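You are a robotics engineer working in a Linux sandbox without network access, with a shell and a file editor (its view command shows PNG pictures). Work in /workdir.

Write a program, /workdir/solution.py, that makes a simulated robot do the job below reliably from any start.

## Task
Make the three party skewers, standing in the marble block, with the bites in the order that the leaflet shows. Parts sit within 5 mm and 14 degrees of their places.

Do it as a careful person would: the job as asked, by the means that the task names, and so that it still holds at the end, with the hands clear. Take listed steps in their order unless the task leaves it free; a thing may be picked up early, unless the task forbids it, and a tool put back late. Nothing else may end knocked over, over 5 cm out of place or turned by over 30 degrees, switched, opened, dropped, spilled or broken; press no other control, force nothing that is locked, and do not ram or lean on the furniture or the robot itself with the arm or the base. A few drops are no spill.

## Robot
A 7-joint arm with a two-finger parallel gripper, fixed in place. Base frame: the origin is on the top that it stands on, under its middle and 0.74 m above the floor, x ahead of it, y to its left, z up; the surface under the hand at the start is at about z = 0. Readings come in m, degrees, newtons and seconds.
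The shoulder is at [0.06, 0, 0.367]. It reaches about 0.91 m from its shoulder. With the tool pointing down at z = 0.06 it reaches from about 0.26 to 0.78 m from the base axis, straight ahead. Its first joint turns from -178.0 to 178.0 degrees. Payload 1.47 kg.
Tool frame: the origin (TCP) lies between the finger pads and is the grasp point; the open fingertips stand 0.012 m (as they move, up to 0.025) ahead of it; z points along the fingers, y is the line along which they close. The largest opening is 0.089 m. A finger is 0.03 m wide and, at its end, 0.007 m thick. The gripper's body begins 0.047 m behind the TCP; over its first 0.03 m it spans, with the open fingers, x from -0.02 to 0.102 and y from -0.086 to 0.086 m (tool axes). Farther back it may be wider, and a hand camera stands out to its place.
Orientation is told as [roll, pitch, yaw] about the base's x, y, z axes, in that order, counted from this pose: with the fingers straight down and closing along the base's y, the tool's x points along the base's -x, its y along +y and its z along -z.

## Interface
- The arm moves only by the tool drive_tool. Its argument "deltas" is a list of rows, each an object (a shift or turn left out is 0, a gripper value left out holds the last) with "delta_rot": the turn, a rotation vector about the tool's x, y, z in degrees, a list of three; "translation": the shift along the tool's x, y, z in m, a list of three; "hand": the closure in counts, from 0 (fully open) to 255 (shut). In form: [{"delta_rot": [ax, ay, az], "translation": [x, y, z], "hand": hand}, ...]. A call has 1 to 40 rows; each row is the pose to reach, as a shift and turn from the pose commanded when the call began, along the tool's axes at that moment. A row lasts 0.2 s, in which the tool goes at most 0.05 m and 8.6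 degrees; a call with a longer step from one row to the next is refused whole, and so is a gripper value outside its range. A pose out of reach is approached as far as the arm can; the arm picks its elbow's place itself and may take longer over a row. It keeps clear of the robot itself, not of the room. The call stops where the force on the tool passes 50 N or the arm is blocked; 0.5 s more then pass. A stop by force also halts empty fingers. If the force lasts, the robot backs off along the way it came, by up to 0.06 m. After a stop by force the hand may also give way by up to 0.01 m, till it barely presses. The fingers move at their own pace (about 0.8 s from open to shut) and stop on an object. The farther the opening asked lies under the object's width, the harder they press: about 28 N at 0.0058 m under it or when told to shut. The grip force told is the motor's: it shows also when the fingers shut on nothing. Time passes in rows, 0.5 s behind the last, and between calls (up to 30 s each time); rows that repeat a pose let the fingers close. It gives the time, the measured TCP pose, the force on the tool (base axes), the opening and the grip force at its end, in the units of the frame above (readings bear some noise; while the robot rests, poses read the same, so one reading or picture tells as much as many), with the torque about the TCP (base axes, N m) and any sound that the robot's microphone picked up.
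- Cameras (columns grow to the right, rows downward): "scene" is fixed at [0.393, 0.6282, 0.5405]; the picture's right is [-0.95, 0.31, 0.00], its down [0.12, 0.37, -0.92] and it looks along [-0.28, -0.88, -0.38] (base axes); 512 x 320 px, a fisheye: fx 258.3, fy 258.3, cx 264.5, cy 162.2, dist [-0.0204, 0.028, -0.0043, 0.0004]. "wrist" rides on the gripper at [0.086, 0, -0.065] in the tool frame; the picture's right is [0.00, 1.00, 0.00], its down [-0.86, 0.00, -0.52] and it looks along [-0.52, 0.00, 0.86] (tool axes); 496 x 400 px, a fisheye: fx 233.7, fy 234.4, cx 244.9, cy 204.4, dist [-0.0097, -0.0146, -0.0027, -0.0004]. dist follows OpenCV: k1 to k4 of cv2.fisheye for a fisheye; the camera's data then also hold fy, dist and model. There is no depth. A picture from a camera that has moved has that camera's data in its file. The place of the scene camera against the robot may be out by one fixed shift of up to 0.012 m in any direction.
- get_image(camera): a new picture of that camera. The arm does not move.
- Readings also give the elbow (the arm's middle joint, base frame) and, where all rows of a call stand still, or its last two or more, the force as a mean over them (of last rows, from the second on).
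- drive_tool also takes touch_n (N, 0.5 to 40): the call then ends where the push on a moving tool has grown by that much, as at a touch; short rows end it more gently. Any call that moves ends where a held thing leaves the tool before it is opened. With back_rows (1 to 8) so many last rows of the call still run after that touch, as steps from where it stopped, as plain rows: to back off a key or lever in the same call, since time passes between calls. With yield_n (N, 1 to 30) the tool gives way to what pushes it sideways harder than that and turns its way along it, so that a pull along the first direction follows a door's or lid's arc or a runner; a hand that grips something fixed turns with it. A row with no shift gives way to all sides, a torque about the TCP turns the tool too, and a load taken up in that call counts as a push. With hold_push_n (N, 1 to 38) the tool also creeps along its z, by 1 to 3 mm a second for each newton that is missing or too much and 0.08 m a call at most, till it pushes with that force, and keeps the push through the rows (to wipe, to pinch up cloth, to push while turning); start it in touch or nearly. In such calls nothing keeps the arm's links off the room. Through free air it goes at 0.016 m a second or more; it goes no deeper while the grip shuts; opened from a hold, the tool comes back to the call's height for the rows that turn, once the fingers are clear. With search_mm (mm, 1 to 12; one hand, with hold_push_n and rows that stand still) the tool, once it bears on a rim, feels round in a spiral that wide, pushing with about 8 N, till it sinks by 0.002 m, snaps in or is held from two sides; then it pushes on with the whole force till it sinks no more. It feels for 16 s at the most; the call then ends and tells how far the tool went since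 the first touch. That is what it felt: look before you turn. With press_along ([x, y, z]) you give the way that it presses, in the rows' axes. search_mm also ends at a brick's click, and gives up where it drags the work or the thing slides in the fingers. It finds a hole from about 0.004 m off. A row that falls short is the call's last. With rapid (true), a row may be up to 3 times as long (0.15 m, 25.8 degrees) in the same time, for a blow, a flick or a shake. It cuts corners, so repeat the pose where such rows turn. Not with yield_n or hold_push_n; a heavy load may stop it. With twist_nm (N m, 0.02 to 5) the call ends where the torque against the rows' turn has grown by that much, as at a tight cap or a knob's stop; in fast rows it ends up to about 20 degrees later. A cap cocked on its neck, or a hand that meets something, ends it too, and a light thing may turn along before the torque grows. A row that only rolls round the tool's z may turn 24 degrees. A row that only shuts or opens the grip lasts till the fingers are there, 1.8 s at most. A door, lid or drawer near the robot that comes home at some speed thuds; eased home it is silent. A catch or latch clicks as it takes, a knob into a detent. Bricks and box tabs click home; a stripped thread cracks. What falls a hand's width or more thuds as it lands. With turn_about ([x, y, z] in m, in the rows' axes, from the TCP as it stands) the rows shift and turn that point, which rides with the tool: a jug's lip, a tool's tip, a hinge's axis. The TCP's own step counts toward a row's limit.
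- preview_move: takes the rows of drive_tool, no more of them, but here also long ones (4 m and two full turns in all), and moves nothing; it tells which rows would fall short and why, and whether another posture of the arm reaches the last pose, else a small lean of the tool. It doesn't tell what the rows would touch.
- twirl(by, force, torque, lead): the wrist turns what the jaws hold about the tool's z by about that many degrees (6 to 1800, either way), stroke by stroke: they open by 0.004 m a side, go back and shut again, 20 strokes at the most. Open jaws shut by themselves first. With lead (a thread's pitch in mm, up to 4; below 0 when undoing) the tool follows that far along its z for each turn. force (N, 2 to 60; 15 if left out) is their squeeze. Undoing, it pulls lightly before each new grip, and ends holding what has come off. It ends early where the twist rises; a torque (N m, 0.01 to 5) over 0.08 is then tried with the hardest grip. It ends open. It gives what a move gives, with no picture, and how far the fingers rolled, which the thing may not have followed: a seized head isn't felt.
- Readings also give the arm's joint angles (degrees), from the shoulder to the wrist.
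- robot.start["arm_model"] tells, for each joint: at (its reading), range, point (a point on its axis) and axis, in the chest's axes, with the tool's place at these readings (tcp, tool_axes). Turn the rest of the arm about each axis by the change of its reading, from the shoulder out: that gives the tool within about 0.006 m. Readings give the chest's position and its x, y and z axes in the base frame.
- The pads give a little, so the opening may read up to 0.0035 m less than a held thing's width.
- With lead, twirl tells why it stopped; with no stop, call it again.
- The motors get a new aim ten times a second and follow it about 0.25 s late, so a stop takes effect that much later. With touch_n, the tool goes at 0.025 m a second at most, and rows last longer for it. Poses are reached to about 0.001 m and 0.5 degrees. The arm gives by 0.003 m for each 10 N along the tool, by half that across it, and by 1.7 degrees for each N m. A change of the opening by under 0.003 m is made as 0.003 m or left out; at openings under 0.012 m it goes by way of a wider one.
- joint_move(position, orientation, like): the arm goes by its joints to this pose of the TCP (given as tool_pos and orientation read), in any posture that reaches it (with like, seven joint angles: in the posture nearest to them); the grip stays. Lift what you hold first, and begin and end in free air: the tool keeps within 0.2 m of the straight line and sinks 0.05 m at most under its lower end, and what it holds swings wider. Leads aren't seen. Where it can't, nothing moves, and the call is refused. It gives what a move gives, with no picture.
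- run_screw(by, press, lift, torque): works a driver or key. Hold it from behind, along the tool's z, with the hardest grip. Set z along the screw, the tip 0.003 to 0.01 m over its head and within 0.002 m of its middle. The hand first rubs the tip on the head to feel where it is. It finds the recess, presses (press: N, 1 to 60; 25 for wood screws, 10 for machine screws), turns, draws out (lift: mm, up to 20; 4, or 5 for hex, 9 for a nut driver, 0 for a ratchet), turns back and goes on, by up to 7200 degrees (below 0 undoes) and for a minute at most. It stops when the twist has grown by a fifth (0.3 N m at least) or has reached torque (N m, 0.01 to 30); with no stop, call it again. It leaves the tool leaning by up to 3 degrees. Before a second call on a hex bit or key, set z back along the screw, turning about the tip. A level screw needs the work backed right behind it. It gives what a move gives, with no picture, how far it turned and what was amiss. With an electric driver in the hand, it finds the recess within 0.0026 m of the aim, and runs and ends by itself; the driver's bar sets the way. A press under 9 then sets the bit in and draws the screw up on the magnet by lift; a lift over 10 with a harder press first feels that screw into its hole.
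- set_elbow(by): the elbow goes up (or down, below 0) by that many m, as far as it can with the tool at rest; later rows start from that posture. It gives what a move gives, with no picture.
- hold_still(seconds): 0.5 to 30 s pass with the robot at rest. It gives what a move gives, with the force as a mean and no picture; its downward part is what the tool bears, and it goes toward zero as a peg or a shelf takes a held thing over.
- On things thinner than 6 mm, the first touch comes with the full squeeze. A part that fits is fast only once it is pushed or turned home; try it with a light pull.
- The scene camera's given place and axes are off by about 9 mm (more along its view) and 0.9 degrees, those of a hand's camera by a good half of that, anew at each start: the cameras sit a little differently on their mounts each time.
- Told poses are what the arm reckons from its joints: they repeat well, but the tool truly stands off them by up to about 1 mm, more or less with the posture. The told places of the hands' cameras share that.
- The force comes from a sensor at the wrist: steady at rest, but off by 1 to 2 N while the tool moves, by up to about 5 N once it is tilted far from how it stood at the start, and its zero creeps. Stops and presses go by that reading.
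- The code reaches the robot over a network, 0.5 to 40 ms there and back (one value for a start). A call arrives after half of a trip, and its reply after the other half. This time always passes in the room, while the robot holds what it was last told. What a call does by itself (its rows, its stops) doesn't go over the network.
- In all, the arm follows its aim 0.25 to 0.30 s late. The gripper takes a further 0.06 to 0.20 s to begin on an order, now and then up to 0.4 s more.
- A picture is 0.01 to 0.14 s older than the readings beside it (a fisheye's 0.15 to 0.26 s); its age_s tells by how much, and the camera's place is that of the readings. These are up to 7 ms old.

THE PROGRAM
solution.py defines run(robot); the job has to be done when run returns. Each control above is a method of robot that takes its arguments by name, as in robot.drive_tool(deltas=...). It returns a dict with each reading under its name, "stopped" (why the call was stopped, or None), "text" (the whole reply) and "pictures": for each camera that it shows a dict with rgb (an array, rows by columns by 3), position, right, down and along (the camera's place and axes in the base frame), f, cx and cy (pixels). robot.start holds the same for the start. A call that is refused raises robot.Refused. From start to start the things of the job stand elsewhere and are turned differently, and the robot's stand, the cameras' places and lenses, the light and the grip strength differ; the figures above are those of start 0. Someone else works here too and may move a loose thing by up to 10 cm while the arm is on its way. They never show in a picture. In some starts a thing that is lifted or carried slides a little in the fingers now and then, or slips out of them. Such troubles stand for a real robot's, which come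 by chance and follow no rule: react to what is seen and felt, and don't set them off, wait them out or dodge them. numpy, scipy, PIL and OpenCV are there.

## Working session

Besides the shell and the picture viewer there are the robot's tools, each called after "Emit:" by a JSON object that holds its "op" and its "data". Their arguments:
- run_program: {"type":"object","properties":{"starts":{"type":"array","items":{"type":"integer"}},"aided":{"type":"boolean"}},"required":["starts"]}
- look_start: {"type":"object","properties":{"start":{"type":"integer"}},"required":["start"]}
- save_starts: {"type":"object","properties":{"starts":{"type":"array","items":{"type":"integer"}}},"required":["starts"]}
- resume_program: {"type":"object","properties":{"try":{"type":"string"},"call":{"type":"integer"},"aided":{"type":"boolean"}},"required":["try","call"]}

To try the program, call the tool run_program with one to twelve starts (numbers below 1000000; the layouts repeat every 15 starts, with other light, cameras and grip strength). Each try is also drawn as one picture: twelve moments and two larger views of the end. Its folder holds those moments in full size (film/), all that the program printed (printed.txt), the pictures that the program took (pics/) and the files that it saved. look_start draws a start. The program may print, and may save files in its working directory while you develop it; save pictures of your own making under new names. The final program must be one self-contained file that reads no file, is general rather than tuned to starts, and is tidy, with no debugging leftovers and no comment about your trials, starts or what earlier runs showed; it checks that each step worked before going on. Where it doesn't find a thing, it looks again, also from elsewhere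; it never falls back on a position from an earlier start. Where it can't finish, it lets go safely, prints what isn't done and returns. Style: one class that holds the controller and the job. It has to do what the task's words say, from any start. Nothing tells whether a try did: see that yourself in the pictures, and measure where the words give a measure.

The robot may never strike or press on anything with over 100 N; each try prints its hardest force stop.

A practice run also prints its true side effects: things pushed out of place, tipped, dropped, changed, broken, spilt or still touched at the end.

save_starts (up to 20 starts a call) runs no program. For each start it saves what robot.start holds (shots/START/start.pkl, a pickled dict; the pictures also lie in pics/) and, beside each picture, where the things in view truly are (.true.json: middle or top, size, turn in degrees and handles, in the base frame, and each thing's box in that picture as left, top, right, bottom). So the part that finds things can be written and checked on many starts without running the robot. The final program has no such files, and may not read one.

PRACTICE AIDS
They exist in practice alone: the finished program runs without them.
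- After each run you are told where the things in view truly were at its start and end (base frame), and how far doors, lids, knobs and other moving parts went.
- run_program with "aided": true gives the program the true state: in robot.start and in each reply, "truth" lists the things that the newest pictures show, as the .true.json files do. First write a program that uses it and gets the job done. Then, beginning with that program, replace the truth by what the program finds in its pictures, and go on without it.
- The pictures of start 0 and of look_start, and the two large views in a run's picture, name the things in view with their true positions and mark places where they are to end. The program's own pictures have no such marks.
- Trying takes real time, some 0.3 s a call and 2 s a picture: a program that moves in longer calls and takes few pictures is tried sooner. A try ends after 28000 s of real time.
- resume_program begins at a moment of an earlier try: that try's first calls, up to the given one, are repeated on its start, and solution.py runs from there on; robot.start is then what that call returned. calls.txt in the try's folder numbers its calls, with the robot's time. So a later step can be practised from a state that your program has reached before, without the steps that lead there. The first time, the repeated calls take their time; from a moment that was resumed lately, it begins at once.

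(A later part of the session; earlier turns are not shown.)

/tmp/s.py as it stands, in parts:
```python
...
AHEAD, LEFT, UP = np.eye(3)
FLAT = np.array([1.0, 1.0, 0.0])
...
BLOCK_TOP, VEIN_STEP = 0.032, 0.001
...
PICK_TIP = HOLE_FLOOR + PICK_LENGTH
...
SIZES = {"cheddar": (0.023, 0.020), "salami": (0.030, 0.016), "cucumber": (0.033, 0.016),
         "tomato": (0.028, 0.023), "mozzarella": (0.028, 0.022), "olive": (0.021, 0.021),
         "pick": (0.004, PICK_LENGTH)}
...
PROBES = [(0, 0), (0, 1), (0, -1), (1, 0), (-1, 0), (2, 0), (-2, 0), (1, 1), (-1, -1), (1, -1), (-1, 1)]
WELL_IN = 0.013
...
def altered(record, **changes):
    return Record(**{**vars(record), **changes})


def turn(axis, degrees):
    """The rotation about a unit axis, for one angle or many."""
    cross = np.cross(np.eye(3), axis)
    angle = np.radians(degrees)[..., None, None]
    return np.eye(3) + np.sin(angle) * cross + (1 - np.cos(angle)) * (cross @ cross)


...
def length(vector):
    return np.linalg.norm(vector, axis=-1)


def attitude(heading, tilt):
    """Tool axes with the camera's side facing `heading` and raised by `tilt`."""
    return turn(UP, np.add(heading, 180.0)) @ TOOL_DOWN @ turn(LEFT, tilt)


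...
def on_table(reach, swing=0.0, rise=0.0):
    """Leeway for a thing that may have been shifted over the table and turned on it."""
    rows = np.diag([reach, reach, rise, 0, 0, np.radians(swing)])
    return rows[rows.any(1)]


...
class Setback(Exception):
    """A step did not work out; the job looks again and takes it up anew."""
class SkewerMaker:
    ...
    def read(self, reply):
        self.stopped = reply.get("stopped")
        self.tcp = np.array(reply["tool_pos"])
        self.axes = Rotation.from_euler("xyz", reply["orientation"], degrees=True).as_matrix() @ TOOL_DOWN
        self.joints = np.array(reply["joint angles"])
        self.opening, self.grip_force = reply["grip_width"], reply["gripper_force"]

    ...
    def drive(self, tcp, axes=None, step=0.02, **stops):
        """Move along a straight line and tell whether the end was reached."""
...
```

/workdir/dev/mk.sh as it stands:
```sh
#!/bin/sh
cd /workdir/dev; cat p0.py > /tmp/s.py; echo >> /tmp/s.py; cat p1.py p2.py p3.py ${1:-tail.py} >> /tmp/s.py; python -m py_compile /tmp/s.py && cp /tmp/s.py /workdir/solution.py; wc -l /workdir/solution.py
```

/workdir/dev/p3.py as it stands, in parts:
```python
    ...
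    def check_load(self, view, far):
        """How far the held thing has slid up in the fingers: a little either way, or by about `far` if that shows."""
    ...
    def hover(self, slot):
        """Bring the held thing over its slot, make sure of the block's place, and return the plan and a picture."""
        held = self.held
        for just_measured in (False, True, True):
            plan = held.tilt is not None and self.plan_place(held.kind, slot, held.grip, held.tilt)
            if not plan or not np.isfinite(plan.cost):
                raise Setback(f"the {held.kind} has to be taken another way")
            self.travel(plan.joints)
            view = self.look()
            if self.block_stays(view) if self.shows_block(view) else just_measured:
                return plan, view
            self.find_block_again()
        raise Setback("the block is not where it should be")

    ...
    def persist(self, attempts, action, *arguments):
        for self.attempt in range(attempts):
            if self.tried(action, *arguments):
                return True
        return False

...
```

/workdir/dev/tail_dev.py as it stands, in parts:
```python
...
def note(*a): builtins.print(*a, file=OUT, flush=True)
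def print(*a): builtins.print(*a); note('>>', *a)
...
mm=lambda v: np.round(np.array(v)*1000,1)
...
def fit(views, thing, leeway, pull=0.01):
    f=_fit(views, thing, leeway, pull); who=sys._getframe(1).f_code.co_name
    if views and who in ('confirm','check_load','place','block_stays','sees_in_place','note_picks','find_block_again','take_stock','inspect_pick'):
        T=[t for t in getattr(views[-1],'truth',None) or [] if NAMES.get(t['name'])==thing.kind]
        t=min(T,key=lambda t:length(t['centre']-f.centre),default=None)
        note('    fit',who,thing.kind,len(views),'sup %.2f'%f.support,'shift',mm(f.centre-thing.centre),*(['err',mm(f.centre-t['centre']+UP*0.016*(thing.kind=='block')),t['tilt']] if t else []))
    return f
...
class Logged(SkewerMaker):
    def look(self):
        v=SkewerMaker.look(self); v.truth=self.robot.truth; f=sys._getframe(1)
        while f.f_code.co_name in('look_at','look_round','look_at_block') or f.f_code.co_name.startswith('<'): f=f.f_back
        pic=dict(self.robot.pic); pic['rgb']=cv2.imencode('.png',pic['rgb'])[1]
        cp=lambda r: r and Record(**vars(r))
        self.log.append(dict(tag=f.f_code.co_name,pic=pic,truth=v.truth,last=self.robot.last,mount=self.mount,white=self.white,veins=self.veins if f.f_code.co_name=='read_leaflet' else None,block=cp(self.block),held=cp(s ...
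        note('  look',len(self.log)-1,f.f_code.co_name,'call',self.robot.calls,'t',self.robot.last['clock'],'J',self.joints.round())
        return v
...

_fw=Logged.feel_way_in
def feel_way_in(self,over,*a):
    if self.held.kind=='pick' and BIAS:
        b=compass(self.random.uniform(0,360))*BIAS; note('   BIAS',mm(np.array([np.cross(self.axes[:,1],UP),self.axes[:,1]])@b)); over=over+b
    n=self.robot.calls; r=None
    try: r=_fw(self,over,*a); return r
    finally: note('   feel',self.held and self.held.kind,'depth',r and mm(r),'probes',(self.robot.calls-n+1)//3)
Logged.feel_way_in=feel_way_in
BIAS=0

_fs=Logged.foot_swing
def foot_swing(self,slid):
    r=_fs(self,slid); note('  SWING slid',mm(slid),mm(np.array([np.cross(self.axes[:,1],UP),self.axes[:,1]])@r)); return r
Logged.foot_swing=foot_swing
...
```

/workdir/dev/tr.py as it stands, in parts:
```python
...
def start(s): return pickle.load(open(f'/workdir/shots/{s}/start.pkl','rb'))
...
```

Emit:
{"op": "run_program", "data": {"starts": [604,610], "aided": true}}

```text
start 604: the program ran to its end; ended at 711 s after 490 calls; force stops 0; side effects: none; picture: runs/064_start604/film.png
truly, at the start (base frame, m): marble block middle [0.452, -0.052, 0.016], turned -73.0 degrees; party pick middle [0.296, 0.246, 0.074], turned -40.0 degrees; cucumber chunk middle [0.232, 0.077, 0.012], turned -40.0 degrees; mozzarella pearl middle [0.606, -0.273, 0.015], turned -40.0 degrees; pierced tomato middle [0.656, -0.316, 0.016], turned -40.0 degrees; queen olive middle [0.555, -0.231, 0.015], turned -40.0 degrees; party pick middle [0.342, 0.207, 0.074], turned -40.0 degrees; salami chunk middle [0.283, 0.035, 0.012], turned -40.0 degrees; cheddar cube middle [0.182, 0.12, 0.014], turned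 -40.0 degrees; cucumber chunk middle [0.337, 0.1, 0.012], turned -40.0 degrees; pierced tomato middle [0.614, -0.162, 0.016], turned -40.0 degrees; party pick middle [0.388, 0.169, 0.074], turned -40.0 degrees; cheddar cube middle [0.287, 0.142, 0.014], turned -40.0 degrees; salami chunk middle [0.236, 0.185, 0.012], turned -40.0 degrees; mozzarella pearl middle [0.714, -0.247, 0.015], turned -40.0 degrees; queen olive middle [0.664, -0.205, 0.015], turned -40.0 degrees
truly, at the end (base frame, m): marble block middle [0.452, -0.052, 0.016], turned -73.0 degrees; party pick middle [0.473, -0.119, 0.078], turned -159.0 degrees; cucumber chunk middle [0.452, -0.051, 0.092], turned 47.0 degrees; mozzarella pearl middle [0.431, 0.015, 0.075], turned -149.0 degrees; pierced tomato middle [0.452, -0.052, 0.112], turned 6.0 degrees; queen olive middle [0.431, 0.015, 0.12], turned -146.0 degrees; party pick middle [0.452, -0.052, 0.078], turned -128.0 degrees; salami chunk middle [0.452, -0.052, 0.056], turned 22.0 degrees; cheddar cube middle [0.451, -0.052, 0.074], turned -73.0 degrees; cucumber chunk middle [0.432, 0.016, 0.056], turned -8.0 degrees; pierced tomato middle [0.431, 0.015, 0.098], turned -112.0 degrees; cheddar cube middle [0.472, -0.119, 0.058], turned -73.0 degrees; salami chunk middle [0.472, -0.119, 0.076], turned -8.0 degrees; mozzarella pearl middle [0.473, -0.119, 0.095], turned 22.0 degrees; queen olive middle [0.473, -0.118, 0.117], turned -84.0 degrees; party skewers leaflet middle [0.653, 0.141, 0.133], turned -43.0 degrees
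Setback: the cucumber is not in the fingers
Skewer 1: cucumber, mozzarella, tomato, olive
Skewer 2: salami, cheddar, cucumber, tomato
Skewer 3: cheddar, salami, mozzarella, olive

start 610: the program ran to its end; ended at 683 s after 487 calls; force stops 0; side effects: none; picture: runs/064_start610/film.png
truly, at the start (base frame, m): marble block middle [0.437, -0.067, 0.016], turned -51.0 degrees; party pick middle [0.301, 0.238, 0.074], turned -48.0 degrees; cucumber chunk middle [0.214, 0.08, 0.012], turned -48.0 degrees; mozzarella pearl middle [0.61, -0.267, 0.015], turned -46.0 degrees; pierced tomato middle [0.656, -0.315, 0.016], turned -46.0 degrees; queen olive middle [0.565, -0.219, 0.015], turned -46.0 degrees; party pick middle [0.341, 0.193, 0.074], turned -48.0 degrees; salami chunk middle [0.258, 0.031, 0.012], turned -48.0 degrees; cheddar cube middle [0.17, 0.129, 0.014], turned -48.0 degrees; cucumber chunk middle [0.322, 0.088, 0.012], turned -48.0 degrees; pierced tomato middle [0.63, -0.157, 0.016], turned -46.0 degrees; party pick middle [0.381, 0.149, 0.074], turned -48.0 degrees; cheddar cube middle [0.278, 0.137, 0.014], turned -48.0 degrees; salami chunk middle [0.234, 0.186, 0.012], turned -48.0 degrees; mozzarella pearl middle [0.721, -0.253, 0.015], turned -46.0 degrees; queen olive middle [0.675, -0.205, 0.015], turned -46.0 degrees
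truly, at the end (base frame, m): marble block middle [0.437, -0.067, 0.016], turned -51.0 degrees; party pick middle [0.481, -0.121, 0.078], turned -77.0 degrees; cucumber chunk middle [0.437, -0.067, 0.092], turned -38.0 degrees; mozzarella pearl middle [0.393, -0.012, 0.075], turned -146.0 degrees; pierced tomato middle [0.437, -0.067, 0.112], turned -143.0 degrees; queen olive middle [0.393, -0.012, 0.12], turned -83.0 degrees; party pick middle [0.437, -0.066, 0.078], turned -104.0 degrees; salami chunk middle [0.436, -0.067, 0.056], turned 36.0 degrees; cheddar cube middle [0.437, -0.067, 0.074], turned -51.0 degrees; cucumber chunk middle [0.393, -0.013, 0.056], turned 21.0 degrees; pierced tomato middle [0.393, -0.012, 0.098], turned -103.0 degrees; party pick middle [0.393, -0.012, 0.078], turned -105.0 degrees; cheddar cube middle [0.481, -0.122, 0.058], turned 40.0 degrees; salami chunk middle [0.482, -0.121, 0.076], turned -129.0 degrees; mozzarella pearl middle [0.482, -0.121, 0.095], turned -150.0 degrees; queen olive middle [0.481, -0.122, 0.117], turned -76.0 degrees
Setback: the cheddar is not where it was
Skewer 1: cucumber, mozzarella, tomato, olive
Skewer 2: salami, cheddar, cucumber, tomato
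Skewer 3: cheddar, salami, mozzarella, olive
```

```bash
cd /workdir; grep -n get_image runs/063_start604/calls.txt | sed -n 19,25p; grep -n get_image runs/063_start610/calls.txt | sed -n 15,21p; cat > solution.py <<'E'
def run(robot):
    r = robot.hold_still(seconds=0.5)
    print(r["tool_pos"], r["orientation"], r["grip_width"], r["gripper_force"])
    for t in robot.get_image(camera="wrist")["truth"]:
        if "pick" in t["name"] or "block" in t["name"]:
            print({k: v for k, v in t.items() if k != "box"})
E
```

```text
68:68 106.6 s get_image
72:72 110.7 s get_image
75:75 115.2 s get_image
81:81 123.6 s get_image
116:116 164.9 s get_image
159:159 224.9 s get_image
162:162 228.8 s get_image
48:48 77.7 s get_image
51:51 82.0 s get_image
57:57 91.0 s get_image
92:92 127.1 s get_image
135:135 180.8 s get_image
138:138 184.8 s get_image
141:141 189.6 s get_image
```

Emit:
{"op": "resume_program", "data": {"try": "063_start604", "call": 81, "aided": true}}

```text
start 604: the program ran to its end; ended at 125 s after 2 calls; force stops 0; side effects: pick1 is still touched; picture: runs/065_start604/film.png
truly, at the start (base frame, m): marble block middle [0.452, -0.052, 0.016], turned -73.0 degrees; party pick middle [0.296, 0.246, 0.074], turned -40.0 degrees; cucumber chunk middle [0.232, 0.077, 0.012], turned -40.0 degrees; mozzarella pearl middle [0.606, -0.273, 0.015], turned -40.0 degrees; pierced tomato middle [0.656, -0.316, 0.016], turned -40.0 degrees; queen olive middle [0.555, -0.231, 0.015], turned -40.0 degrees; party pick middle [0.342, 0.207, 0.074], turned -40.0 degrees; salami chunk middle [0.283, 0.035, 0.012], turned -40.0 degrees; cheddar cube middle [0.182, 0.12, 0.014], turned -40.0 degrees; cucumber chunk middle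 [0.337, 0.1, 0.012], turned -40.0 degrees; pierced tomato middle [0.614, -0.162, 0.016], turned -40.0 degrees; party pick middle [0.388, 0.169, 0.074], turned -40.0 degrees; cheddar cube middle [0.287, 0.142, 0.014], turned -40.0 degrees; salami chunk middle [0.236, 0.185, 0.012], turned -40.0 degrees; mozzarella pearl middle [0.714, -0.247, 0.015], turned -40.0 degrees; queen olive middle [0.664, -0.205, 0.015], turned -40.0 degrees
truly, at the end (base frame, m): marble block middle [0.452, -0.052, 0.016], turned -73.0 degrees; party pick middle [0.296, 0.246, 0.074], turned -40.0 degrees; cucumber chunk middle [0.232, 0.077, 0.012], turned -40.0 degrees; mozzarella pearl middle [0.606, -0.273, 0.015], turned -40.0 degrees; pierced tomato middle [0.656, -0.316, 0.016], turned -40.0 degrees; queen olive middle [0.555, -0.231, 0.015], turned -40.0 degrees; party pick middle [0.451, -0.052, 0.141], turned -127.0 degrees; salami chunk middle [0.283, 0.035, 0.012], turned -40.0 degrees; cheddar cube middle [0.182, 0.12, 0.014], turned -40.0 degrees; cucumber chunk middle [0.337, 0.1, 0.012], turned -40.0 degrees; pierced tomato middle [0.614, -0.162, 0.016], turned -40.0 degrees; party pick middle [0.431, 0.015, 0.078], turned -22.0 degrees; cheddar cube middle [0.287, 0.142, 0.014], turned -40.0 degrees; salami chunk middle [0.236, 0.185, 0.012], turned -40.0 degrees; mozzarella pearl middle [0.714, -0.247, 0.015], turned -40.0 degrees; queen olive middle [0.664, -0.205, 0.015], turned -40.0 degrees
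[0.4524, -0.0516, 0.2] [-0.1, 0.0, -162.6] 0.0036 25.7
{'name': 'marble block', 'centre': [0.452, -0.052, 0.016], 'size': [0.21, 0.075, 0.032], 'yaw': -73.0, 'tilt': 0, 'foot_top_z': [0.0, 0.032]}
{'name': 'party pick', 'centre': [0.296, 0.246, 0.074], 'size': [0.018, 0.018, 0.14], 'yaw': -40.0, 'tilt': 0, 'foot_top_z': [0.004, 0.144]}
{'name': 'party pick', 'centre': [0.451, -0.052, 0.141], 'size': [0.018, 0.018, 0.14], 'yaw': -127.0, 'tilt': 2, 'foot_top_z': [0.07, 0.211]}
{'name': 'party pick', 'centre': [0.431, 0.015, 0.078], 'size': [0.018, 0.018, 0.14], 'yaw': -22.0, 'tilt': 0, 'foot_top_z': [0.008, 0.148]}
```

Emit:
{"op": "resume_program", "data": {"try": "063_start610", "call": 57, "aided": true}}

```text
start 610: the program ran to its end; ended at 92 s after 2 calls; force stops 0; side effects: pick2 is still touched; picture: runs/066_start610/film.png
truly, at the start (base frame, m): marble block middle [0.437, -0.067, 0.016], turned -51.0 degrees; party pick middle [0.301, 0.238, 0.074], turned -48.0 degrees; cucumber chunk middle [0.214, 0.08, 0.012], turned -48.0 degrees; mozzarella pearl middle [0.61, -0.267, 0.015], turned -46.0 degrees; pierced tomato middle [0.656, -0.315, 0.016], turned -46.0 degrees; queen olive middle [0.565, -0.219, 0.015], turned -46.0 degrees; party pick middle [0.341, 0.193, 0.074], turned -48.0 degrees; salami chunk middle [0.258, 0.031, 0.012], turned -48.0 degrees; cheddar cube middle [0.17, 0.129, 0.014], turned -48.0 degrees; cucumber chunk middle [0.322, 0.088, 0.012], turned -48.0 degrees; pierced tomato middle [0.63, -0.157, 0.016], turned -46.0 degrees; party pick middle [0.381, 0.149, 0.074], turned -48.0 degrees; cheddar cube middle [0.278, 0.137, 0.014], turned -48.0 degrees; salami chunk middle [0.234, 0.186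, 0.012], turned -48.0 degrees; mozzarella pearl middle [0.721, -0.253, 0.015], turned -46.0 degrees; queen olive middle [0.675, -0.205, 0.015], turned -46.0 degrees
truly, at the end (base frame, m): marble block middle [0.437, -0.067, 0.016], turned -51.0 degrees; party pick middle [0.301, 0.238, 0.074], turned -48.0 degrees; cucumber chunk middle [0.214, 0.08, 0.012], turned -48.0 degrees; mozzarella pearl middle [0.61, -0.267, 0.015], turned -46.0 degrees; pierced tomato middle [0.656, -0.315, 0.016], turned -46.0 degrees; queen olive middle [0.565, -0.219, 0.015], turned -46.0 degrees; party pick middle [0.341, 0.193, 0.074], turned -48.0 degrees; salami chunk middle [0.258, 0.031, 0.012], turned -48.0 degrees; cheddar cube middle [0.17, 0.129, 0.014], turned -48.0 degrees; cucumber chunk middle [0.322, 0.088, 0.012], turned -48.0 degrees; pierced tomato middle [0.63, -0.157, 0.016], turned -46.0 degrees; party pick middle [0.391, -0.015, 0.138], turned 74.0 degrees; cheddar cube middle [0.278, 0.137, 0.014], turned -48.0 degrees; salami chunk middle [0.234, 0.186, 0.012], turned -48.0 degrees; mozzarella pearl middle [0.721, -0.253, 0.015], turned -46.0 degrees; queen olive middle [0.675, -0.205, 0.015], turned -46.0 degrees
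[0.3935, -0.013, 0.1994] [-0.1, -0.2, -141.2] 0.0035 25.7
{'name': 'marble block', 'centre': [0.437, -0.067, 0.016], 'size': [0.21, 0.075, 0.032], 'yaw': -51.0, 'tilt': 0, 'foot_top_z': [0.0, 0.032]}
{'name': 'party pick', 'centre': [0.301, 0.238, 0.074], 'size': [0.018, 0.018, 0.14], 'yaw': -48.0, 'tilt': 0, 'foot_top_z': [0.004, 0.144]}
{'name': 'party pick', 'centre': [0.341, 0.193, 0.074], 'size': [0.018, 0.018, 0.14], 'yaw': -48.0, 'tilt': 0, 'foot_top_z': [0.004, 0.144]}
{'name': 'party pick', 'centre': [0.391, -0.015, 0.138], 'size': [0.018, 0.018, 0.14], 'yaw': 74.0, 'tilt': 2, 'foot_top_z': [0.067, 0.208]}
```

```bash
cd /workdir; cp solution.py dev/x_probe.py; sed -n 110,160p runs/063_start604/calls.txt | tr '\n' ';'; echo; sed -n 57,135p runs/063_start610/calls.txt | sed 's/ s drive_tool//' | tr '\n' ';'
```

```text
110 159.3 s drive_tool;111 160.3 s drive_tool;112 161.3 s drive_tool;113 162.9 s drive_tool;114 163.9 s drive_tool;115 164.9 s hold_still;116 164.9 s get_image;117 166.4 s drive_tool;118 168.7 s drive_tool;119 169.7 s drive_tool;120 170.6 s drive_tool;121 173.0 s drive_tool;122 173.9 s drive_tool;123 174.9 s drive_tool;124 176.4 s drive_tool;125 177.4 s drive_tool;126 178.4 s drive_tool;127 180.1 s drive_tool;128 181.1 s drive_tool;129 182.0 s drive_tool;130 184.2 s drive_tool;131 185.2 s drive_tool;132 186.2 s drive_tool;133 187.9 s drive_tool;134 188.9 s drive_tool;135 190.0 s drive_tool;136 192.2 s drive_tool;137 193.2 s drive_tool;138 194.2 s drive_tool;139 195.8 s drive_tool;140 196.8 s drive_tool;141 197.8 s drive_tool;142 199.4 s drive_tool;143 200.4 s drive_tool;144 201.4 s drive_tool;145 203.2 s drive_tool;146 204.1 s drive_tool;147 205.1 s drive_tool;148 206.8 s drive_tool;149 207.8 s drive_tool;150 209.2 s drive_tool;151 211.6 s joint_move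;152 213.5 s joint_move;153 216.8 s drive_tool;154 217.9 s drive_tool;155 219.7 s drive_tool;156 221.1 s drive_tool;157 223.8 s joint_move;158 224.8 s hold_still;159 224.9 s get_image;160 227.7 s joint_move;
57 91.0 s get_image;58 93.3;59 94.4;60 95.3;61 96.3;62 97.4;63 98.3;64 99.2;65 100.4;66 101.3;67 102.2;68 103.4;69 104.3;70 105.3;71 106.5;72 107.4;73 108.4;74 109.6;75 110.5;76 111.6;77 112.8;78 113.7;79 114.7;80 115.9;81 116.8;82 117.8;83 119.0;84 119.9;85 120.8;86 122.0;87 123.0;88 124.0;89 125.2;90 126.1;91 127.1 s hold_still;92 127.1 s get_image;93 128.5;94 130.4;95 131.4;96 132.3;97 134.3;98 135.2;99 136.2;100 138.1;101 139.0;102 140.0;103 142.1;104 143.0;105 143.9;106 144.9;107 145.9;108 146.9;109 148.1;110 149.0;111 150.1;112 151.2;113 152.1;114 153.1;115 154.2;116 155.2;117 156.1;118 157.4;119 158.3;120 159.2;121 160.4;122 161.3;123 162.3;124 164.2;125 165.1;126 166.5;127 168.7 s joint_move;128 170.6 s joint_move;129 173.7;130 174.6;131 176.3;132 177.7;133 179.8 s joint_move;134 180.8 s hold_still;135 180.8 s get_image;
```

Emit:
{"op": "resume_program", "data": {"try": "063_start604", "call": 116, "aided": true}}

```text
start 604: the program ran to its end; ended at 166 s after 2 calls; force stops 0; side effects: pick1 is still touched; picture: runs/067_start604/film.png
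truly, at the start (base frame, m): marble block middle [0.452, -0.052, 0.016], turned -73.0 degrees; party pick middle [0.296, 0.246, 0.074], turned -40.0 degrees; cucumber chunk middle [0.232, 0.077, 0.012], turned -40.0 degrees; mozzarella pearl middle [0.606, -0.273, 0.015], turned -40.0 degrees; pierced tomato middle [0.656, -0.316, 0.016], turned -40.0 degrees; queen olive middle [0.555, -0.231, 0.015], turned -40.0 degrees; party pick middle [0.342, 0.207, 0.074], turned -40.0 degrees; salami chunk middle [0.283, 0.035, 0.012], turned -40.0 degrees; cheddar cube middle [0.182, 0.12, 0.014], turned -40.0 degrees; cucumber chunk middle [0.337, 0.1, 0.012], turned -40.0 degrees; pierced tomato middle [0.614, -0.162, 0.016], turned -40.0 degrees; party pick middle [0.388, 0.169, 0.074], turned -40.0 degrees; cheddar cube middle [0.287, 0.142, 0.014], turned -40.0 degrees; salami chunk middle [0.236, 0.185, 0.012], turned -40.0 degrees; mozzarella pearl middle [0.714, -0.247, 0.015], turned -40.0 degrees; queen olive middle [0.664, -0.205, 0.015], turned -40.0 degrees
truly, at the end (base frame, m): marble block middle [0.452, -0.052, 0.016], turned -73.0 degrees; party pick middle [0.296, 0.246, 0.074], turned -40.0 degrees; cucumber chunk middle [0.232, 0.077, 0.012], turned -40.0 degrees; mozzarella pearl middle [0.606, -0.273, 0.015], turned -40.0 degrees; pierced tomato middle [0.656, -0.316, 0.016], turned -40.0 degrees; queen olive middle [0.555, -0.231, 0.015], turned -40.0 degrees; party pick middle [0.45, -0.055, 0.106], turned -127.0 degrees; salami chunk middle [0.283, 0.035, 0.012], turned -40.0 degrees; cheddar cube middle [0.182, 0.12, 0.014], turned -40.0 degrees; cucumber chunk middle [0.337, 0.1, 0.012], turned -40.0 degrees; pierced tomato middle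 [0.614, -0.162, 0.016], turned -40.0 degrees; party pick middle [0.431, 0.015, 0.078], turned -22.0 degrees; cheddar cube middle [0.287, 0.142, 0.014], turned -40.0 degrees; salami chunk middle [0.236, 0.185, 0.012], turned -40.0 degrees; mozzarella pearl middle [0.714, -0.247, 0.015], turned -40.0 degrees; queen olive middle [0.664, -0.205, 0.015], turned -40.0 degrees
[0.4543, -0.0534, 0.1649] [-0.1, 0.0, -162.6] 0.0036 25.7
{'name': 'marble block', 'centre': [0.452, -0.052, 0.016], 'size': [0.21, 0.075, 0.032], 'yaw': -73.0, 'tilt': 0, 'foot_top_z': [0.0, 0.032]}
{'name': 'party pick', 'centre': [0.296, 0.246, 0.074], 'size': [0.018, 0.018, 0.14], 'yaw': -40.0, 'tilt': 0, 'foot_top_z': [0.004, 0.144]}
{'name': 'party pick', 'centre': [0.45, -0.055, 0.106], 'size': [0.018, 0.018, 0.14], 'yaw': -127.0, 'tilt': 8, 'foot_top_z': [0.035, 0.177]}
{'name': 'party pick', 'centre': [0.431, 0.015, 0.078], 'size': [0.018, 0.018, 0.14], 'yaw': -22.0, 'tilt': 0, 'foot_top_z': [0.008, 0.148]}
```

Emit:
{"op": "resume_program", "data": {"try": "063_start610", "call": 92, "aided": true}}

```text
start 610: the program ran to its end; ended at 128 s after 2 calls; force stops 0; side effects: pick2 is still touched; picture: runs/068_start610/film.png
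truly, at the start (base frame, m): marble block middle [0.437, -0.067, 0.016], turned -51.0 degrees; party pick middle [0.301, 0.238, 0.074], turned -48.0 degrees; cucumber chunk middle [0.214, 0.08, 0.012], turned -48.0 degrees; mozzarella pearl middle [0.61, -0.267, 0.015], turned -46.0 degrees; pierced tomato middle [0.656, -0.315, 0.016], turned -46.0 degrees; queen olive middle [0.565, -0.219, 0.015], turned -46.0 degrees; party pick middle [0.341, 0.193, 0.074], turned -48.0 degrees; salami chunk middle [0.258, 0.031, 0.012], turned -48.0 degrees; cheddar cube middle [0.17, 0.129, 0.014], turned -48.0 degrees; cucumber chunk middle [0.322, 0.088, 0.012], turned -48.0 degrees; pierced tomato middle [0.63, -0.157, 0.016], turned -46.0 degrees; party pick middle [0.381, 0.149, 0.074], turned -48.0 degrees; cheddar cube middle [0.278, 0.137, 0.014], turned -48.0 degrees; salami chunk middle [0.234, 0.186, 0.012], turned -48.0 degrees; mozzarella pearl middle [0.721, -0.253, 0.015], turned -46.0 degrees; queen olive middle [0.675, -0.205, 0.015], turned -46.0 degrees
truly, at the end (base frame, m): marble block middle [0.437, -0.067, 0.016], turned -51.0 degrees; party pick middle [0.301, 0.238, 0.074], turned -48.0 degrees; cucumber chunk middle [0.214, 0.08, 0.012], turned -48.0 degrees; mozzarella pearl middle [0.61, -0.267, 0.015], turned -46.0 degrees; pierced tomato middle [0.656, -0.315, 0.016], turned -46.0 degrees; queen olive middle [0.565, -0.219, 0.015], turned -46.0 degrees; party pick middle [0.341, 0.193, 0.074], turned -48.0 degrees; salami chunk middle [0.258, 0.031, 0.012], turned -48.0 degrees; cheddar cube middle [0.17, 0.129, 0.014], turned -48.0 degrees; cucumber chunk middle [0.322, 0.088, 0.012], turned -48.0 degrees; pierced tomato middle [0.63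, -0.157, 0.016], turned -46.0 degrees; party pick middle [0.391, -0.017, 0.104], turned 75.0 degrees; cheddar cube middle [0.278, 0.137, 0.014], turned -48.0 degrees; salami chunk middle [0.234, 0.186, 0.012], turned -48.0 degrees; mozzarella pearl middle [0.721, -0.253, 0.015], turned -46.0 degrees; queen olive middle [0.675, -0.205, 0.015], turned -46.0 degrees
[0.3963, -0.0136, 0.1652] [-0.1, -0.2, -141.2] 0.0035 25.7
{'name': 'marble block', 'centre': [0.437, -0.067, 0.016], 'size': [0.21, 0.075, 0.032], 'yaw': -51.0, 'tilt': 0, 'foot_top_z': [0.0, 0.032]}
{'name': 'party pick', 'centre': [0.301, 0.238, 0.074], 'size': [0.018, 0.018, 0.14], 'yaw': -48.0, 'tilt': 0, 'foot_top_z': [0.004, 0.144]}
{'name': 'party pick', 'centre': [0.341, 0.193, 0.074], 'size': [0.018, 0.018, 0.14], 'yaw': -48.0, 'tilt': 0, 'foot_top_z': [0.004, 0.144]}
{'name': 'party pick', 'centre': [0.391, -0.017, 0.104], 'size': [0.018, 0.018, 0.14], 'yaw': 75.0, 'tilt': 7, 'foot_top_z': [0.033, 0.175]}
```

```bash
cd /workdir; cp dev/final_063.py solution.py; wc -l solution.py
```

```text
1713 solution.py
```

```bash
cd /workdir/dev; python - <<'E'
import re
s=open('p3.py').read()
a=s.index('    def feel_way_in(self'); b=s.index('        view = self.look()\n        pushed_back')
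new='''    def straighten(self, slid):
        """Measure how the held pick has swung in the fingers, given how far it has slid up, and make it plumb again."""
        held, pivot, view = self.held, self.axes[:, 1], self.look()
        pick = altered(held, centre=self.tcp + self.axes @ held.grip + UP * slid, frame=self.axes @ held.in_hand)
        arm = pick.centre - self.tcp - 0.015 * self.axes[:, 2]
        pick = fit([view], pick, [0.1 * np.r_[np.cross(pivot, arm), pivot], np.r_[0.001 * pivot, 0, 0, 0]])
        lean = np.degrees(np.cross(pick.frame[:, 2], UP) @ pivot)
        held.grip, held.tilt = self.axes.T @ (pick.centre - self.tcp), held.tilt + lean
        held.in_hand, held.taken_with = attitude(0, held.tilt).T, held.taken_with @ turn(LEFT, lean)
        self.drive(self.aim, self.aim_axes @ turn(LEFT, lean), touch_n=4)

    def feel_way_in(self, place, entry, low, spacing, pace):
        """Lower the load at spots round a place till it goes well in, and tell how far it passed the height `entry`.

        Each miss swings a leaning pick farther, so it is straightened before the next spot.
        """
        held = self.held
        ways = np.array([np.cross(self.aim_axes[:, 1], UP), self.aim_axes[:, 1]]) * spacing
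        for probe in PROBES[:1] * (held.kind == "pick") + PROBES:
            spot = place + probe @ ways - self.aim_axes @ held.grip
            self.drive(spot + UP * (entry + 0.008), touch_n=6)
            self.drive(spot + UP * low, step=pace, touch_n=3)
            depth = entry - (self.tcp - spot)[2]
            if depth > WELL_IN:
                return depth
            self.drive(spot + UP * (entry + 0.008 - min(depth, 0)))
            if held.kind == "pick":
                self.straighten(min(depth, 0.005))
        raise Setback(f"the {held.kind} does not go in")

    def place(self, slot):
        """Stand the held pick in its hole or thread the held bite, and let go."""
        held, kind = self.held, self.held.kind
        plan, view = self.hover(slot)
        slid = min(self.check_load(view, -0.018 if kind == "pick" else 0), 0.002)
        held.grip = held.grip + plan.axes.T @ UP * slid
        place, half = self.hole(slot), SIZES[kind][1] / 2
        if kind == "pick":
            hole = fit([view], Record(kind="hole", centre=place, frame=np.eye(3)), on_table(0.004), pull=0.02)
            place = (place + hole.centre) / 2 if hole.support > 0.45 else place
            depth = self.feel_way_in(place, BLOCK_TOP + half, plan.low + min(slid, 0) - 0.005, 0.002, 0.002)
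        else:
            depth = self.feel_way_in(place, PICK_TIP + half, plan.low, 0.0026, 0.005)
'''
open('p3.py','w').write(s[:a]+new+s[b:])
t=open('tail_dev.py').read()
t=t[:t.index('_fw=Logged.feel_way_in')]
t+='''_fw=Logged.feel_way_in
def feel_way_in(self,*a):
    n=self.robot.calls; r=None
    try: r=_fw(self,*a); return r
    finally: note('   feel',self.held and self.held.kind,'depth',r and mm(r),'calls',self.robot.calls-n)
Logged.feel_way_in=feel_way_in
_st=Logged.straighten
def straighten(self,slid):
    was,tcp,axes=self.held.tilt,self.tcp,self.axes; _st(self,slid)
    T=[t for t in self.robot.truth or [] if t['name']=='party pick']; t=min(T,key=lambda t:length((t['centre']-tcp)*FLAT),default=None)
    note('  SWING slid',mm(slid),'lean %.1f tilt %.1f'%(self.held.tilt-was,self.held.tilt),'grip',mm(self.held.grip),'true',t and (t['tilt'],mm(axes.T@(t['centre']-tcp))))
Logged.straighten=straighten
'''
open('tail_dev.py','w').write(t)
t+='''
_so=Logged.set_opening
def set_opening(self,w):
    if w==0 and sys._getframe(1).f_code.co_name=='take':
        self.skew=self.rnd.choice([-1,1])*self.rnd.uniform(1.2,7); self.slide=self.rnd.uniform(0,0.009); self.before=self.tcp,self.axes
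        pad=self.aim+0.015*self.aim_axes[:,2]; axes=self.aim_axes@turn(LEFT,self.skew)
        self.drive(pad-0.015*axes[:,2]+UP*self.slide,axes); note('  SKEW %.1f slide %.1f'%(self.skew,self.slide*1000))
    _so(self,w)
Logged.set_opening=set_opening
_tk=Logged.take
def take(self,kind,slot):
    self.before=None; _tk(self,kind,slot)
    if self.before: self.held.grip=self.before[1].T@(self.held.centre-self.before[0])*[1,0,1]
Logged.take=take
def work(self):
    self.rnd=np.random.default_rng(int(abs(self.robot.start['pictures']['wrist']['rgb'].astype(int).sum())))
    self.persist(4,self.survey)
    for slot in range(3): self.persist(5,self.advance,'pick',slot)
Logged.work=work
'''
open('tail_k.py','w').write(t)
E
./mk.sh tail_k.py; awk 'length>120{print FILENAME": "FNR}' p3.py
```

```text
1821 /workdir/solution.py
```

Emit:
{"op": "run_program", "data": {"starts": [600,601,602,603,604,606], "aided": true}}

```text
start 600: the program ran to its end; ended at 499 s after 365 calls; force stops 0; side effects: none; picture: runs/069_start600/film.png
truly, at the start (base frame, m): marble block middle [0.284, 0.358, 0.016], turned -101.0 degrees; party pick middle [0.389, 0.677, 0.074], turned -88.0 degrees; cucumber chunk middle [0.221, 0.612, 0.012], turned -88.0 degrees; mozzarella pearl middle [0.25, 0.082, 0.015], turned -89.0 degrees; pierced tomato middle [0.251, 0.016, 0.016], turned -89.0 degrees; queen olive middle [0.249, 0.148, 0.015], turned -89.0 degrees; party pick middle [0.391, 0.617, 0.074], turned -88.0 degrees; salami chunk middle [0.223, 0.546, 0.012], turned -88.0 degrees; cheddar cube middle [0.219, 0.677, 0.014], turned -88.0 degrees; cucumber chunk middle [0.308, 0.548, 0.012], turned -88.0 degrees; pierced tomato middle [0.339, 0.149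, 0.016], turned -89.0 degrees; party pick middle [0.393, 0.557, 0.074], turned -88.0 degrees; cheddar cube middle [0.306, 0.614, 0.014], turned -88.0 degrees; salami chunk middle [0.304, 0.68, 0.012], turned -88.0 degrees; mozzarella pearl middle [0.341, 0.017, 0.015], turned -89.0 degrees; queen olive middle [0.34, 0.083, 0.015], turned -89.0 degrees
truly, at the end (base frame, m): marble block middle [0.284, 0.358, 0.016], turned -101.0 degrees; party pick middle [0.271, 0.289, 0.078], turned 29.0 degrees; cucumber chunk middle [0.221, 0.612, 0.012], turned -88.0 degrees; mozzarella pearl middle [0.25, 0.082, 0.015], turned -89.0 degrees; pierced tomato middle [0.251, 0.016, 0.016], turned -89.0 degrees; queen olive middle [0.249, 0.148, 0.015], turned -89.0 degrees; party pick middle [0.284, 0.358, 0.078], turned -44.0 degrees; salami chunk middle [0.223, 0.546, 0.012], turned -88.0 degrees; cheddar cube middle [0.219, 0.677, 0.014], turned -88.0 degrees; cucumber chunk middle [0.308, 0.548, 0.012], turned -88.0 degrees; pierced tomato middle [0.339, 0.149, 0.016], turned -89.0 degrees; party pick middle [0.297, 0.427, 0.078], turned -44.0 degrees; cheddar cube middle [0.306, 0.614, 0.014], turned -88.0 degrees; salami chunk middle [0.304, 0.68, 0.012], turned -88.0 degrees; mozzarella pearl middle [0.341, 0.017, 0.015], turned -89.0 degrees; queen olive middle [0.34, 0.083, 0.015], turned -89.0 degrees
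Setback: the pick is not on its seat
solution.py:1579: UserWarning: Gimbal lock detected. Setting third angle to zero since it is not possible to uniquely determine all angles.
  self.travel(plan.joints)
Setback: the pick does not go in

start 601: the program ran to its end; ended at 213 s after 161 calls; force stops 0; side effects: none; picture: runs/069_start601/film.png
truly, at the start (base frame, m): marble block middle [0.276, -0.136, 0.016], turned -106.0 degrees; party pick middle [0.369, 0.192, 0.074], turned -85.0 degrees; cucumber chunk middle [0.204, 0.119, 0.012], turned -85.0 degrees; mozzarella pearl middle [0.237, -0.424, 0.015], turned -93.0 degrees; pierced tomato middle [0.234, -0.49, 0.016], turned -93.0 degrees; queen olive middle [0.241, -0.358, 0.015], turned -93.0 degrees; party pick middle [0.374, 0.132, 0.074], turned -85.0 degrees; salami chunk middle [0.21, 0.053, 0.012], turned -85.0 degrees; cheddar cube middle [0.199, 0.184, 0.014], turned -85.0 degrees; cucumber chunk middle [0.294, 0.06, 0.012], turned -85.0 degrees; pierced tomato middle [0.331, -0.363, 0.016], turned -93.0 degrees; party pick middle [0.378, 0.072, 0.074], turned -85.0 degrees; cheddar cube middle [0.289, 0.125, 0.014], turned -85.0 degrees; salami chunk middle [0.284, 0.191, 0.012], turned -85.0 degrees; mozzarella pearl middle [0.323, -0.495, 0.015], turned -93.0 degrees; queen olive middle [0.327, -0.429, 0.015], turned -93.0 degrees
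truly, at the end (base frame, m): marble block middle [0.276, -0.136, 0.016], turned -106.0 degrees; party pick middle [0.257, -0.203, 0.078], turned -144.0 degrees; cucumber chunk middle [0.204, 0.119, 0.012], turned -85.0 degrees; mozzarella pearl middle [0.237, -0.424, 0.015], turned -93.0 degrees; pierced tomato middle [0.234, -0.49, 0.016], turned -93.0 degrees; queen olive middle [0.241, -0.358, 0.015], turned -93.0 degrees; party pick middle [0.276, -0.136, 0.078], turned -144.0 degrees; salami chunk middle [0.21, 0.053, 0.012], turned -85.0 degrees; cheddar cube middle [0.199, 0.184, 0.014], turned -85.0 degrees; cucumber chunk middle [0.294, 0.06, 0.012], turned -85.0 degrees; pierced tomato middle [0.331, -0.363, 0.016], turned -93.0 degrees; party pick middle [0.295, -0.069, 0.078], turned -145.0 degrees; cheddar cube middle [0.289, 0.125, 0.014], turned -85.0 degrees; salami chunk middle [0.284, 0.191, 0.012], turned -85.0 degrees; queen olive middle [0.327, -0.429, 0.015], turned -93.0 degrees; bite tray middle [0.282, -0.427, 0.006], turned -93.0 degrees

start 602: the program ran to its end; ended at 192 s after 141 calls; force stops 0; side effects: none; picture: runs/069_start602/film.png
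truly, at the start (base frame, m): marble block middle [0.415, -0.055, 0.016], turned -35.0 degrees; party pick middle [0.308, 0.259, 0.074], turned -45.0 degrees; cucumber chunk middle [0.231, 0.096, 0.012], turned -45.0 degrees; mozzarella pearl middle [0.598, -0.26, 0.015], turned -41.0 degrees; pierced tomato middle [0.648, -0.304, 0.016], turned -41.0 degrees; queen olive middle [0.549, -0.216, 0.015], turned -41.0 degrees; party pick middle [0.351, 0.216, 0.074], turned -45.0 degrees; salami chunk middle [0.277, 0.049, 0.012], turned -45.0 degrees; cheddar cube middle [0.184, 0.143, 0.014], turned -45.0 degrees; cucumber chunk middle [0.337, 0.11, 0.012], turned -45.0 degrees; pierced tomato middle [0.609, -0.149, 0.016], turned -41.0 degrees; party pick middle [0.393, 0.174, 0.074], turned -45.0 degrees; cheddar cube middle [0.291, 0.156, 0.014], turned -45.0 degrees; salami chunk middle [0.244, 0.203, 0.012], turned -45.0 degrees; mozzarella pearl middle [0.707, -0.236, 0.015], turned -41.0 degrees; queen olive middle [0.658, -0.192, 0.015], turned -41.0 degrees
truly, at the end (base frame, m): marble block middle [0.415, -0.055, 0.016], turned -35.0 degrees; party pick middle [0.473, -0.096, 0.078], turned -89.0 degrees; cucumber chunk middle [0.231, 0.096, 0.012], turned -45.0 degrees; mozzarella pearl middle [0.598, -0.26, 0.015], turned -41.0 degrees; pierced tomato middle [0.648, -0.304, 0.016], turned -41.0 degrees; queen olive middle [0.549, -0.216, 0.015], turned -41.0 degrees; party pick middle [0.415, -0.056, 0.078], turned -92.0 degrees; salami chunk middle [0.277, 0.049, 0.012], turned -45.0 degrees; cheddar cube middle [0.184, 0.143, 0.014], turned -45.0 degrees; cucumber chunk middle [0.337, 0.11, 0.012], turned -45.0 degrees; pierced tomato middle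 [0.609, -0.149, 0.016], turned -41.0 degrees; party pick middle [0.358, -0.016, 0.078], turned -92.0 degrees; cheddar cube middle [0.291, 0.156, 0.014], turned -45.0 degrees; salami chunk middle [0.244, 0.203, 0.012], turned -45.0 degrees; mozzarella pearl middle [0.707, -0.236, 0.015], turned -41.0 degrees; queen olive middle [0.658, -0.192, 0.015], turned -41.0 degrees

start 603: the program ran to its end; ended at 193 s after 143 calls; force stops 0; side effects: none; picture: runs/069_start603/film.png
truly, at the start (base frame, m): marble block middle [0.439, 0.076, 0.016], turned -141.0 degrees; party pick middle [0.74, 0.205, 0.074], turned -145.0 degrees; cucumber chunk middle [0.594, 0.31, 0.012], turned -145.0 degrees; mozzarella pearl middle [0.249, -0.095, 0.015], turned -134.0 degrees; pierced tomato middle [0.202, -0.142, 0.016], turned -134.0 degrees; queen olive middle [0.295, -0.047, 0.015], turned -134.0 degrees; party pick middle [0.69, 0.17, 0.074], turned -145.0 degrees; salami chunk middle [0.539, 0.273, 0.012], turned -145.0 degrees; cheddar cube middle [0.648, 0.348, 0.014], turned -145.0 degrees; cucumber chunk middle [0.588, 0.203, 0.012], turned -145.0 degrees; pierced tomato middle [0.359, -0.11, 0.016], turned -134.0 degrees; party pick middle [0.641, 0.136, 0.074], turned -145.0 degrees; cheddar cube middle [0.642, 0.24, 0.014], turned -145.0 degrees; salami chunk middle [0.696, 0.278, 0.012], turned -145.0 degrees; mozzarella pearl middle [0.267, -0.205, 0.015], turned -134.0 degrees; queen olive middle [0.313, -0.158, 0.015], turned -134.0 degrees
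truly, at the end (base frame, m): marble block middle [0.44, 0.076, 0.016], turned -141.0 degrees; party pick middle [0.385, 0.032, 0.078], turned -87.0 degrees; cucumber chunk middle [0.594, 0.31, 0.012], turned -145.0 degrees; mozzarella pearl middle [0.249, -0.095, 0.015], turned -134.0 degrees; pierced tomato middle [0.202, -0.142, 0.016], turned -134.0 degrees; queen olive middle [0.295, -0.047, 0.015], turned -134.0 degrees; party pick middle [0.44, 0.077, 0.078], turned 150.0 degrees; salami chunk middle [0.539, 0.273, 0.012], turned -145.0 degrees; cheddar cube middle [0.648, 0.348, 0.014], turned -145.0 degrees; cucumber chunk middle [0.588, 0.203, 0.012], turned -145.0 degrees; pierced tomato middle [0.359, -0.11, 0.016], turned -134.0 degrees; party pick middle [0.494, 0.121, 0.078], turned -90.0 degrees; cheddar cube middle [0.642, 0.24, 0.014], turned -145.0 degrees; salami chunk middle [0.696, 0.278, 0.012], turned -145.0 degrees; mozzarella pearl middle [0.267, -0.205, 0.015], turned -134.0 degrees; queen olive middle [0.313, -0.158, 0.015], turned -134.0 degrees

start 604: the program ran to its end; ended at 245 s after 192 calls; force stops 0; side effects: none; picture: runs/069_start604/film.png
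truly, at the start (base frame, m): marble block middle [0.452, -0.052, 0.016], turned -73.0 degrees; party pick middle [0.296, 0.246, 0.074], turned -40.0 degrees; cucumber chunk middle [0.232, 0.077, 0.012], turned -40.0 degrees; mozzarella pearl middle [0.606, -0.273, 0.015], turned -40.0 degrees; pierced tomato middle [0.656, -0.316, 0.016], turned -40.0 degrees; queen olive middle [0.555, -0.231, 0.015], turned -40.0 degrees; party pick middle [0.342, 0.207, 0.074], turned -40.0 degrees; salami chunk middle [0.283, 0.035, 0.012], turned -40.0 degrees; cheddar cube middle [0.182, 0.12, 0.014], turned -40.0 degrees; cucumber chunk middle [0.337, 0.1, 0.012], turned -40.0 degrees; pierced tomato middle [0.614, -0.162, 0.016], turned -40.0 degrees; party pick middle [0.388, 0.169, 0.074], turned -40.0 degrees; cheddar cube middle [0.287, 0.142, 0.014], turned -40.0 degrees; salami chunk middle [0.236, 0.185, 0.012], turned -40.0 degrees; mozzarella pearl middle [0.714, -0.247, 0.015], turned -40.0 degrees; queen olive middle [0.664, -0.205, 0.015], turned -40.0 degrees
truly, at the end (base frame, m): marble block middle [0.452, -0.052, 0.016], turned -73.0 degrees; party pick middle [0.473, -0.119, 0.078], turned -161.0 degrees; cucumber chunk middle [0.232, 0.077, 0.012], turned -40.0 degrees; mozzarella pearl middle [0.606, -0.273, 0.015], turned -40.0 degrees; pierced tomato middle [0.656, -0.316, 0.016], turned -40.0 degrees; queen olive middle [0.555, -0.231, 0.015], turned -40.0 degrees; party pick middle [0.452, -0.052, 0.078], turned -128.0 degrees; salami chunk middle [0.283, 0.035, 0.012], turned -40.0 degrees; cheddar cube middle [0.182, 0.12, 0.014], turned -40.0 degrees; cucumber chunk middle [0.337, 0.1, 0.012], turned -40.0 degrees; pierced tomato middle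 [0.614, -0.162, 0.016], turned -40.0 degrees; party pick middle [0.431, 0.015, 0.078], turned -20.0 degrees; cheddar cube middle [0.287, 0.142, 0.014], turned -40.0 degrees; salami chunk middle [0.236, 0.185, 0.012], turned -40.0 degrees; mozzarella pearl middle [0.714, -0.247, 0.015], turned -40.0 degrees; queen olive middle [0.664, -0.205, 0.015], turned -40.0 degrees

start 606: the program ran to its end; ended at 181 s after 140 calls; force stops 0; side effects: none; picture: runs/069_start606/film.png
truly, at the start (base frame, m): marble block middle [0.456, 0.28, 0.016], turned -7.0 degrees; party pick middle [0.142, 0.394, 0.074], turned 2.0 degrees; cucumber chunk middle [0.206, 0.225, 0.012], turned 2.0 degrees; queen olive middle [0.635, 0.244, 0.015], turned -3.0 degrees; party pick middle [0.201, 0.395, 0.074], turned 2.0 degrees; salami chunk middle [0.272, 0.227, 0.012], turned 2.0 degrees; cheddar cube middle [0.14, 0.224, 0.014], turned 2.0 degrees; cucumber chunk middle [0.27, 0.312, 0.012], turned 2.0 degrees; pierced tomato middle [0.64, 0.334, 0.016], turned -3.0 degrees; party pick middle [0.261, 0.397, 0.074], turned 2.0 degrees; cheddar cube middle [0.204, 0.31, 0.014], turned 2.0 degrees; salami chunk middle [0.138, 0.309, 0.012], turned 2.0 degrees; queen olive middle [0.706, 0.33, 0.015], turned -3.0 degrees; bite tray middle [0.703, 0.285, 0.006], turned -3.0 degrees; pick tray middle [0.204, 0.295, 0.009], turned 2.0 degrees
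truly, at the end (base frame, m): marble block middle [0.456, 0.28, 0.016], turned -7.0 degrees; party pick middle [0.526, 0.272, 0.078], turned -3.0 degrees; cucumber chunk middle [0.206, 0.225, 0.012], turned 2.0 degrees; mozzarella pearl middle [0.701, 0.24, 0.015], turned -3.0 degrees; pierced tomato middle [0.767, 0.237, 0.016], turned -3.0 degrees; queen olive middle [0.635, 0.244, 0.015], turned -3.0 degrees; party pick middle [0.456, 0.28, 0.078], turned -62.0 degrees; salami chunk middle [0.272, 0.227, 0.012], turned 2.0 degrees; cheddar cube middle [0.14, 0.224, 0.014], turned 2.0 degrees; cucumber chunk middle [0.27, 0.312, 0.012], turned 2.0 degrees; pierced tomato middle [0.64, 0.334, 0.016], turned -3.0 degrees; party pick middle [0.386, 0.288, 0.078], turned -64.0 degrees; cheddar cube middle [0.204, 0.31, 0.014], turned 2.0 degrees; mozzarella pearl middle [0.772, 0.327, 0.015], turned -3.0 degrees; queen olive middle [0.706, 0.33, 0.015], turned -3.0 degrees; party skewers leaflet middle [0.461, 0.558, 0.133], turned -5.0 degrees
```

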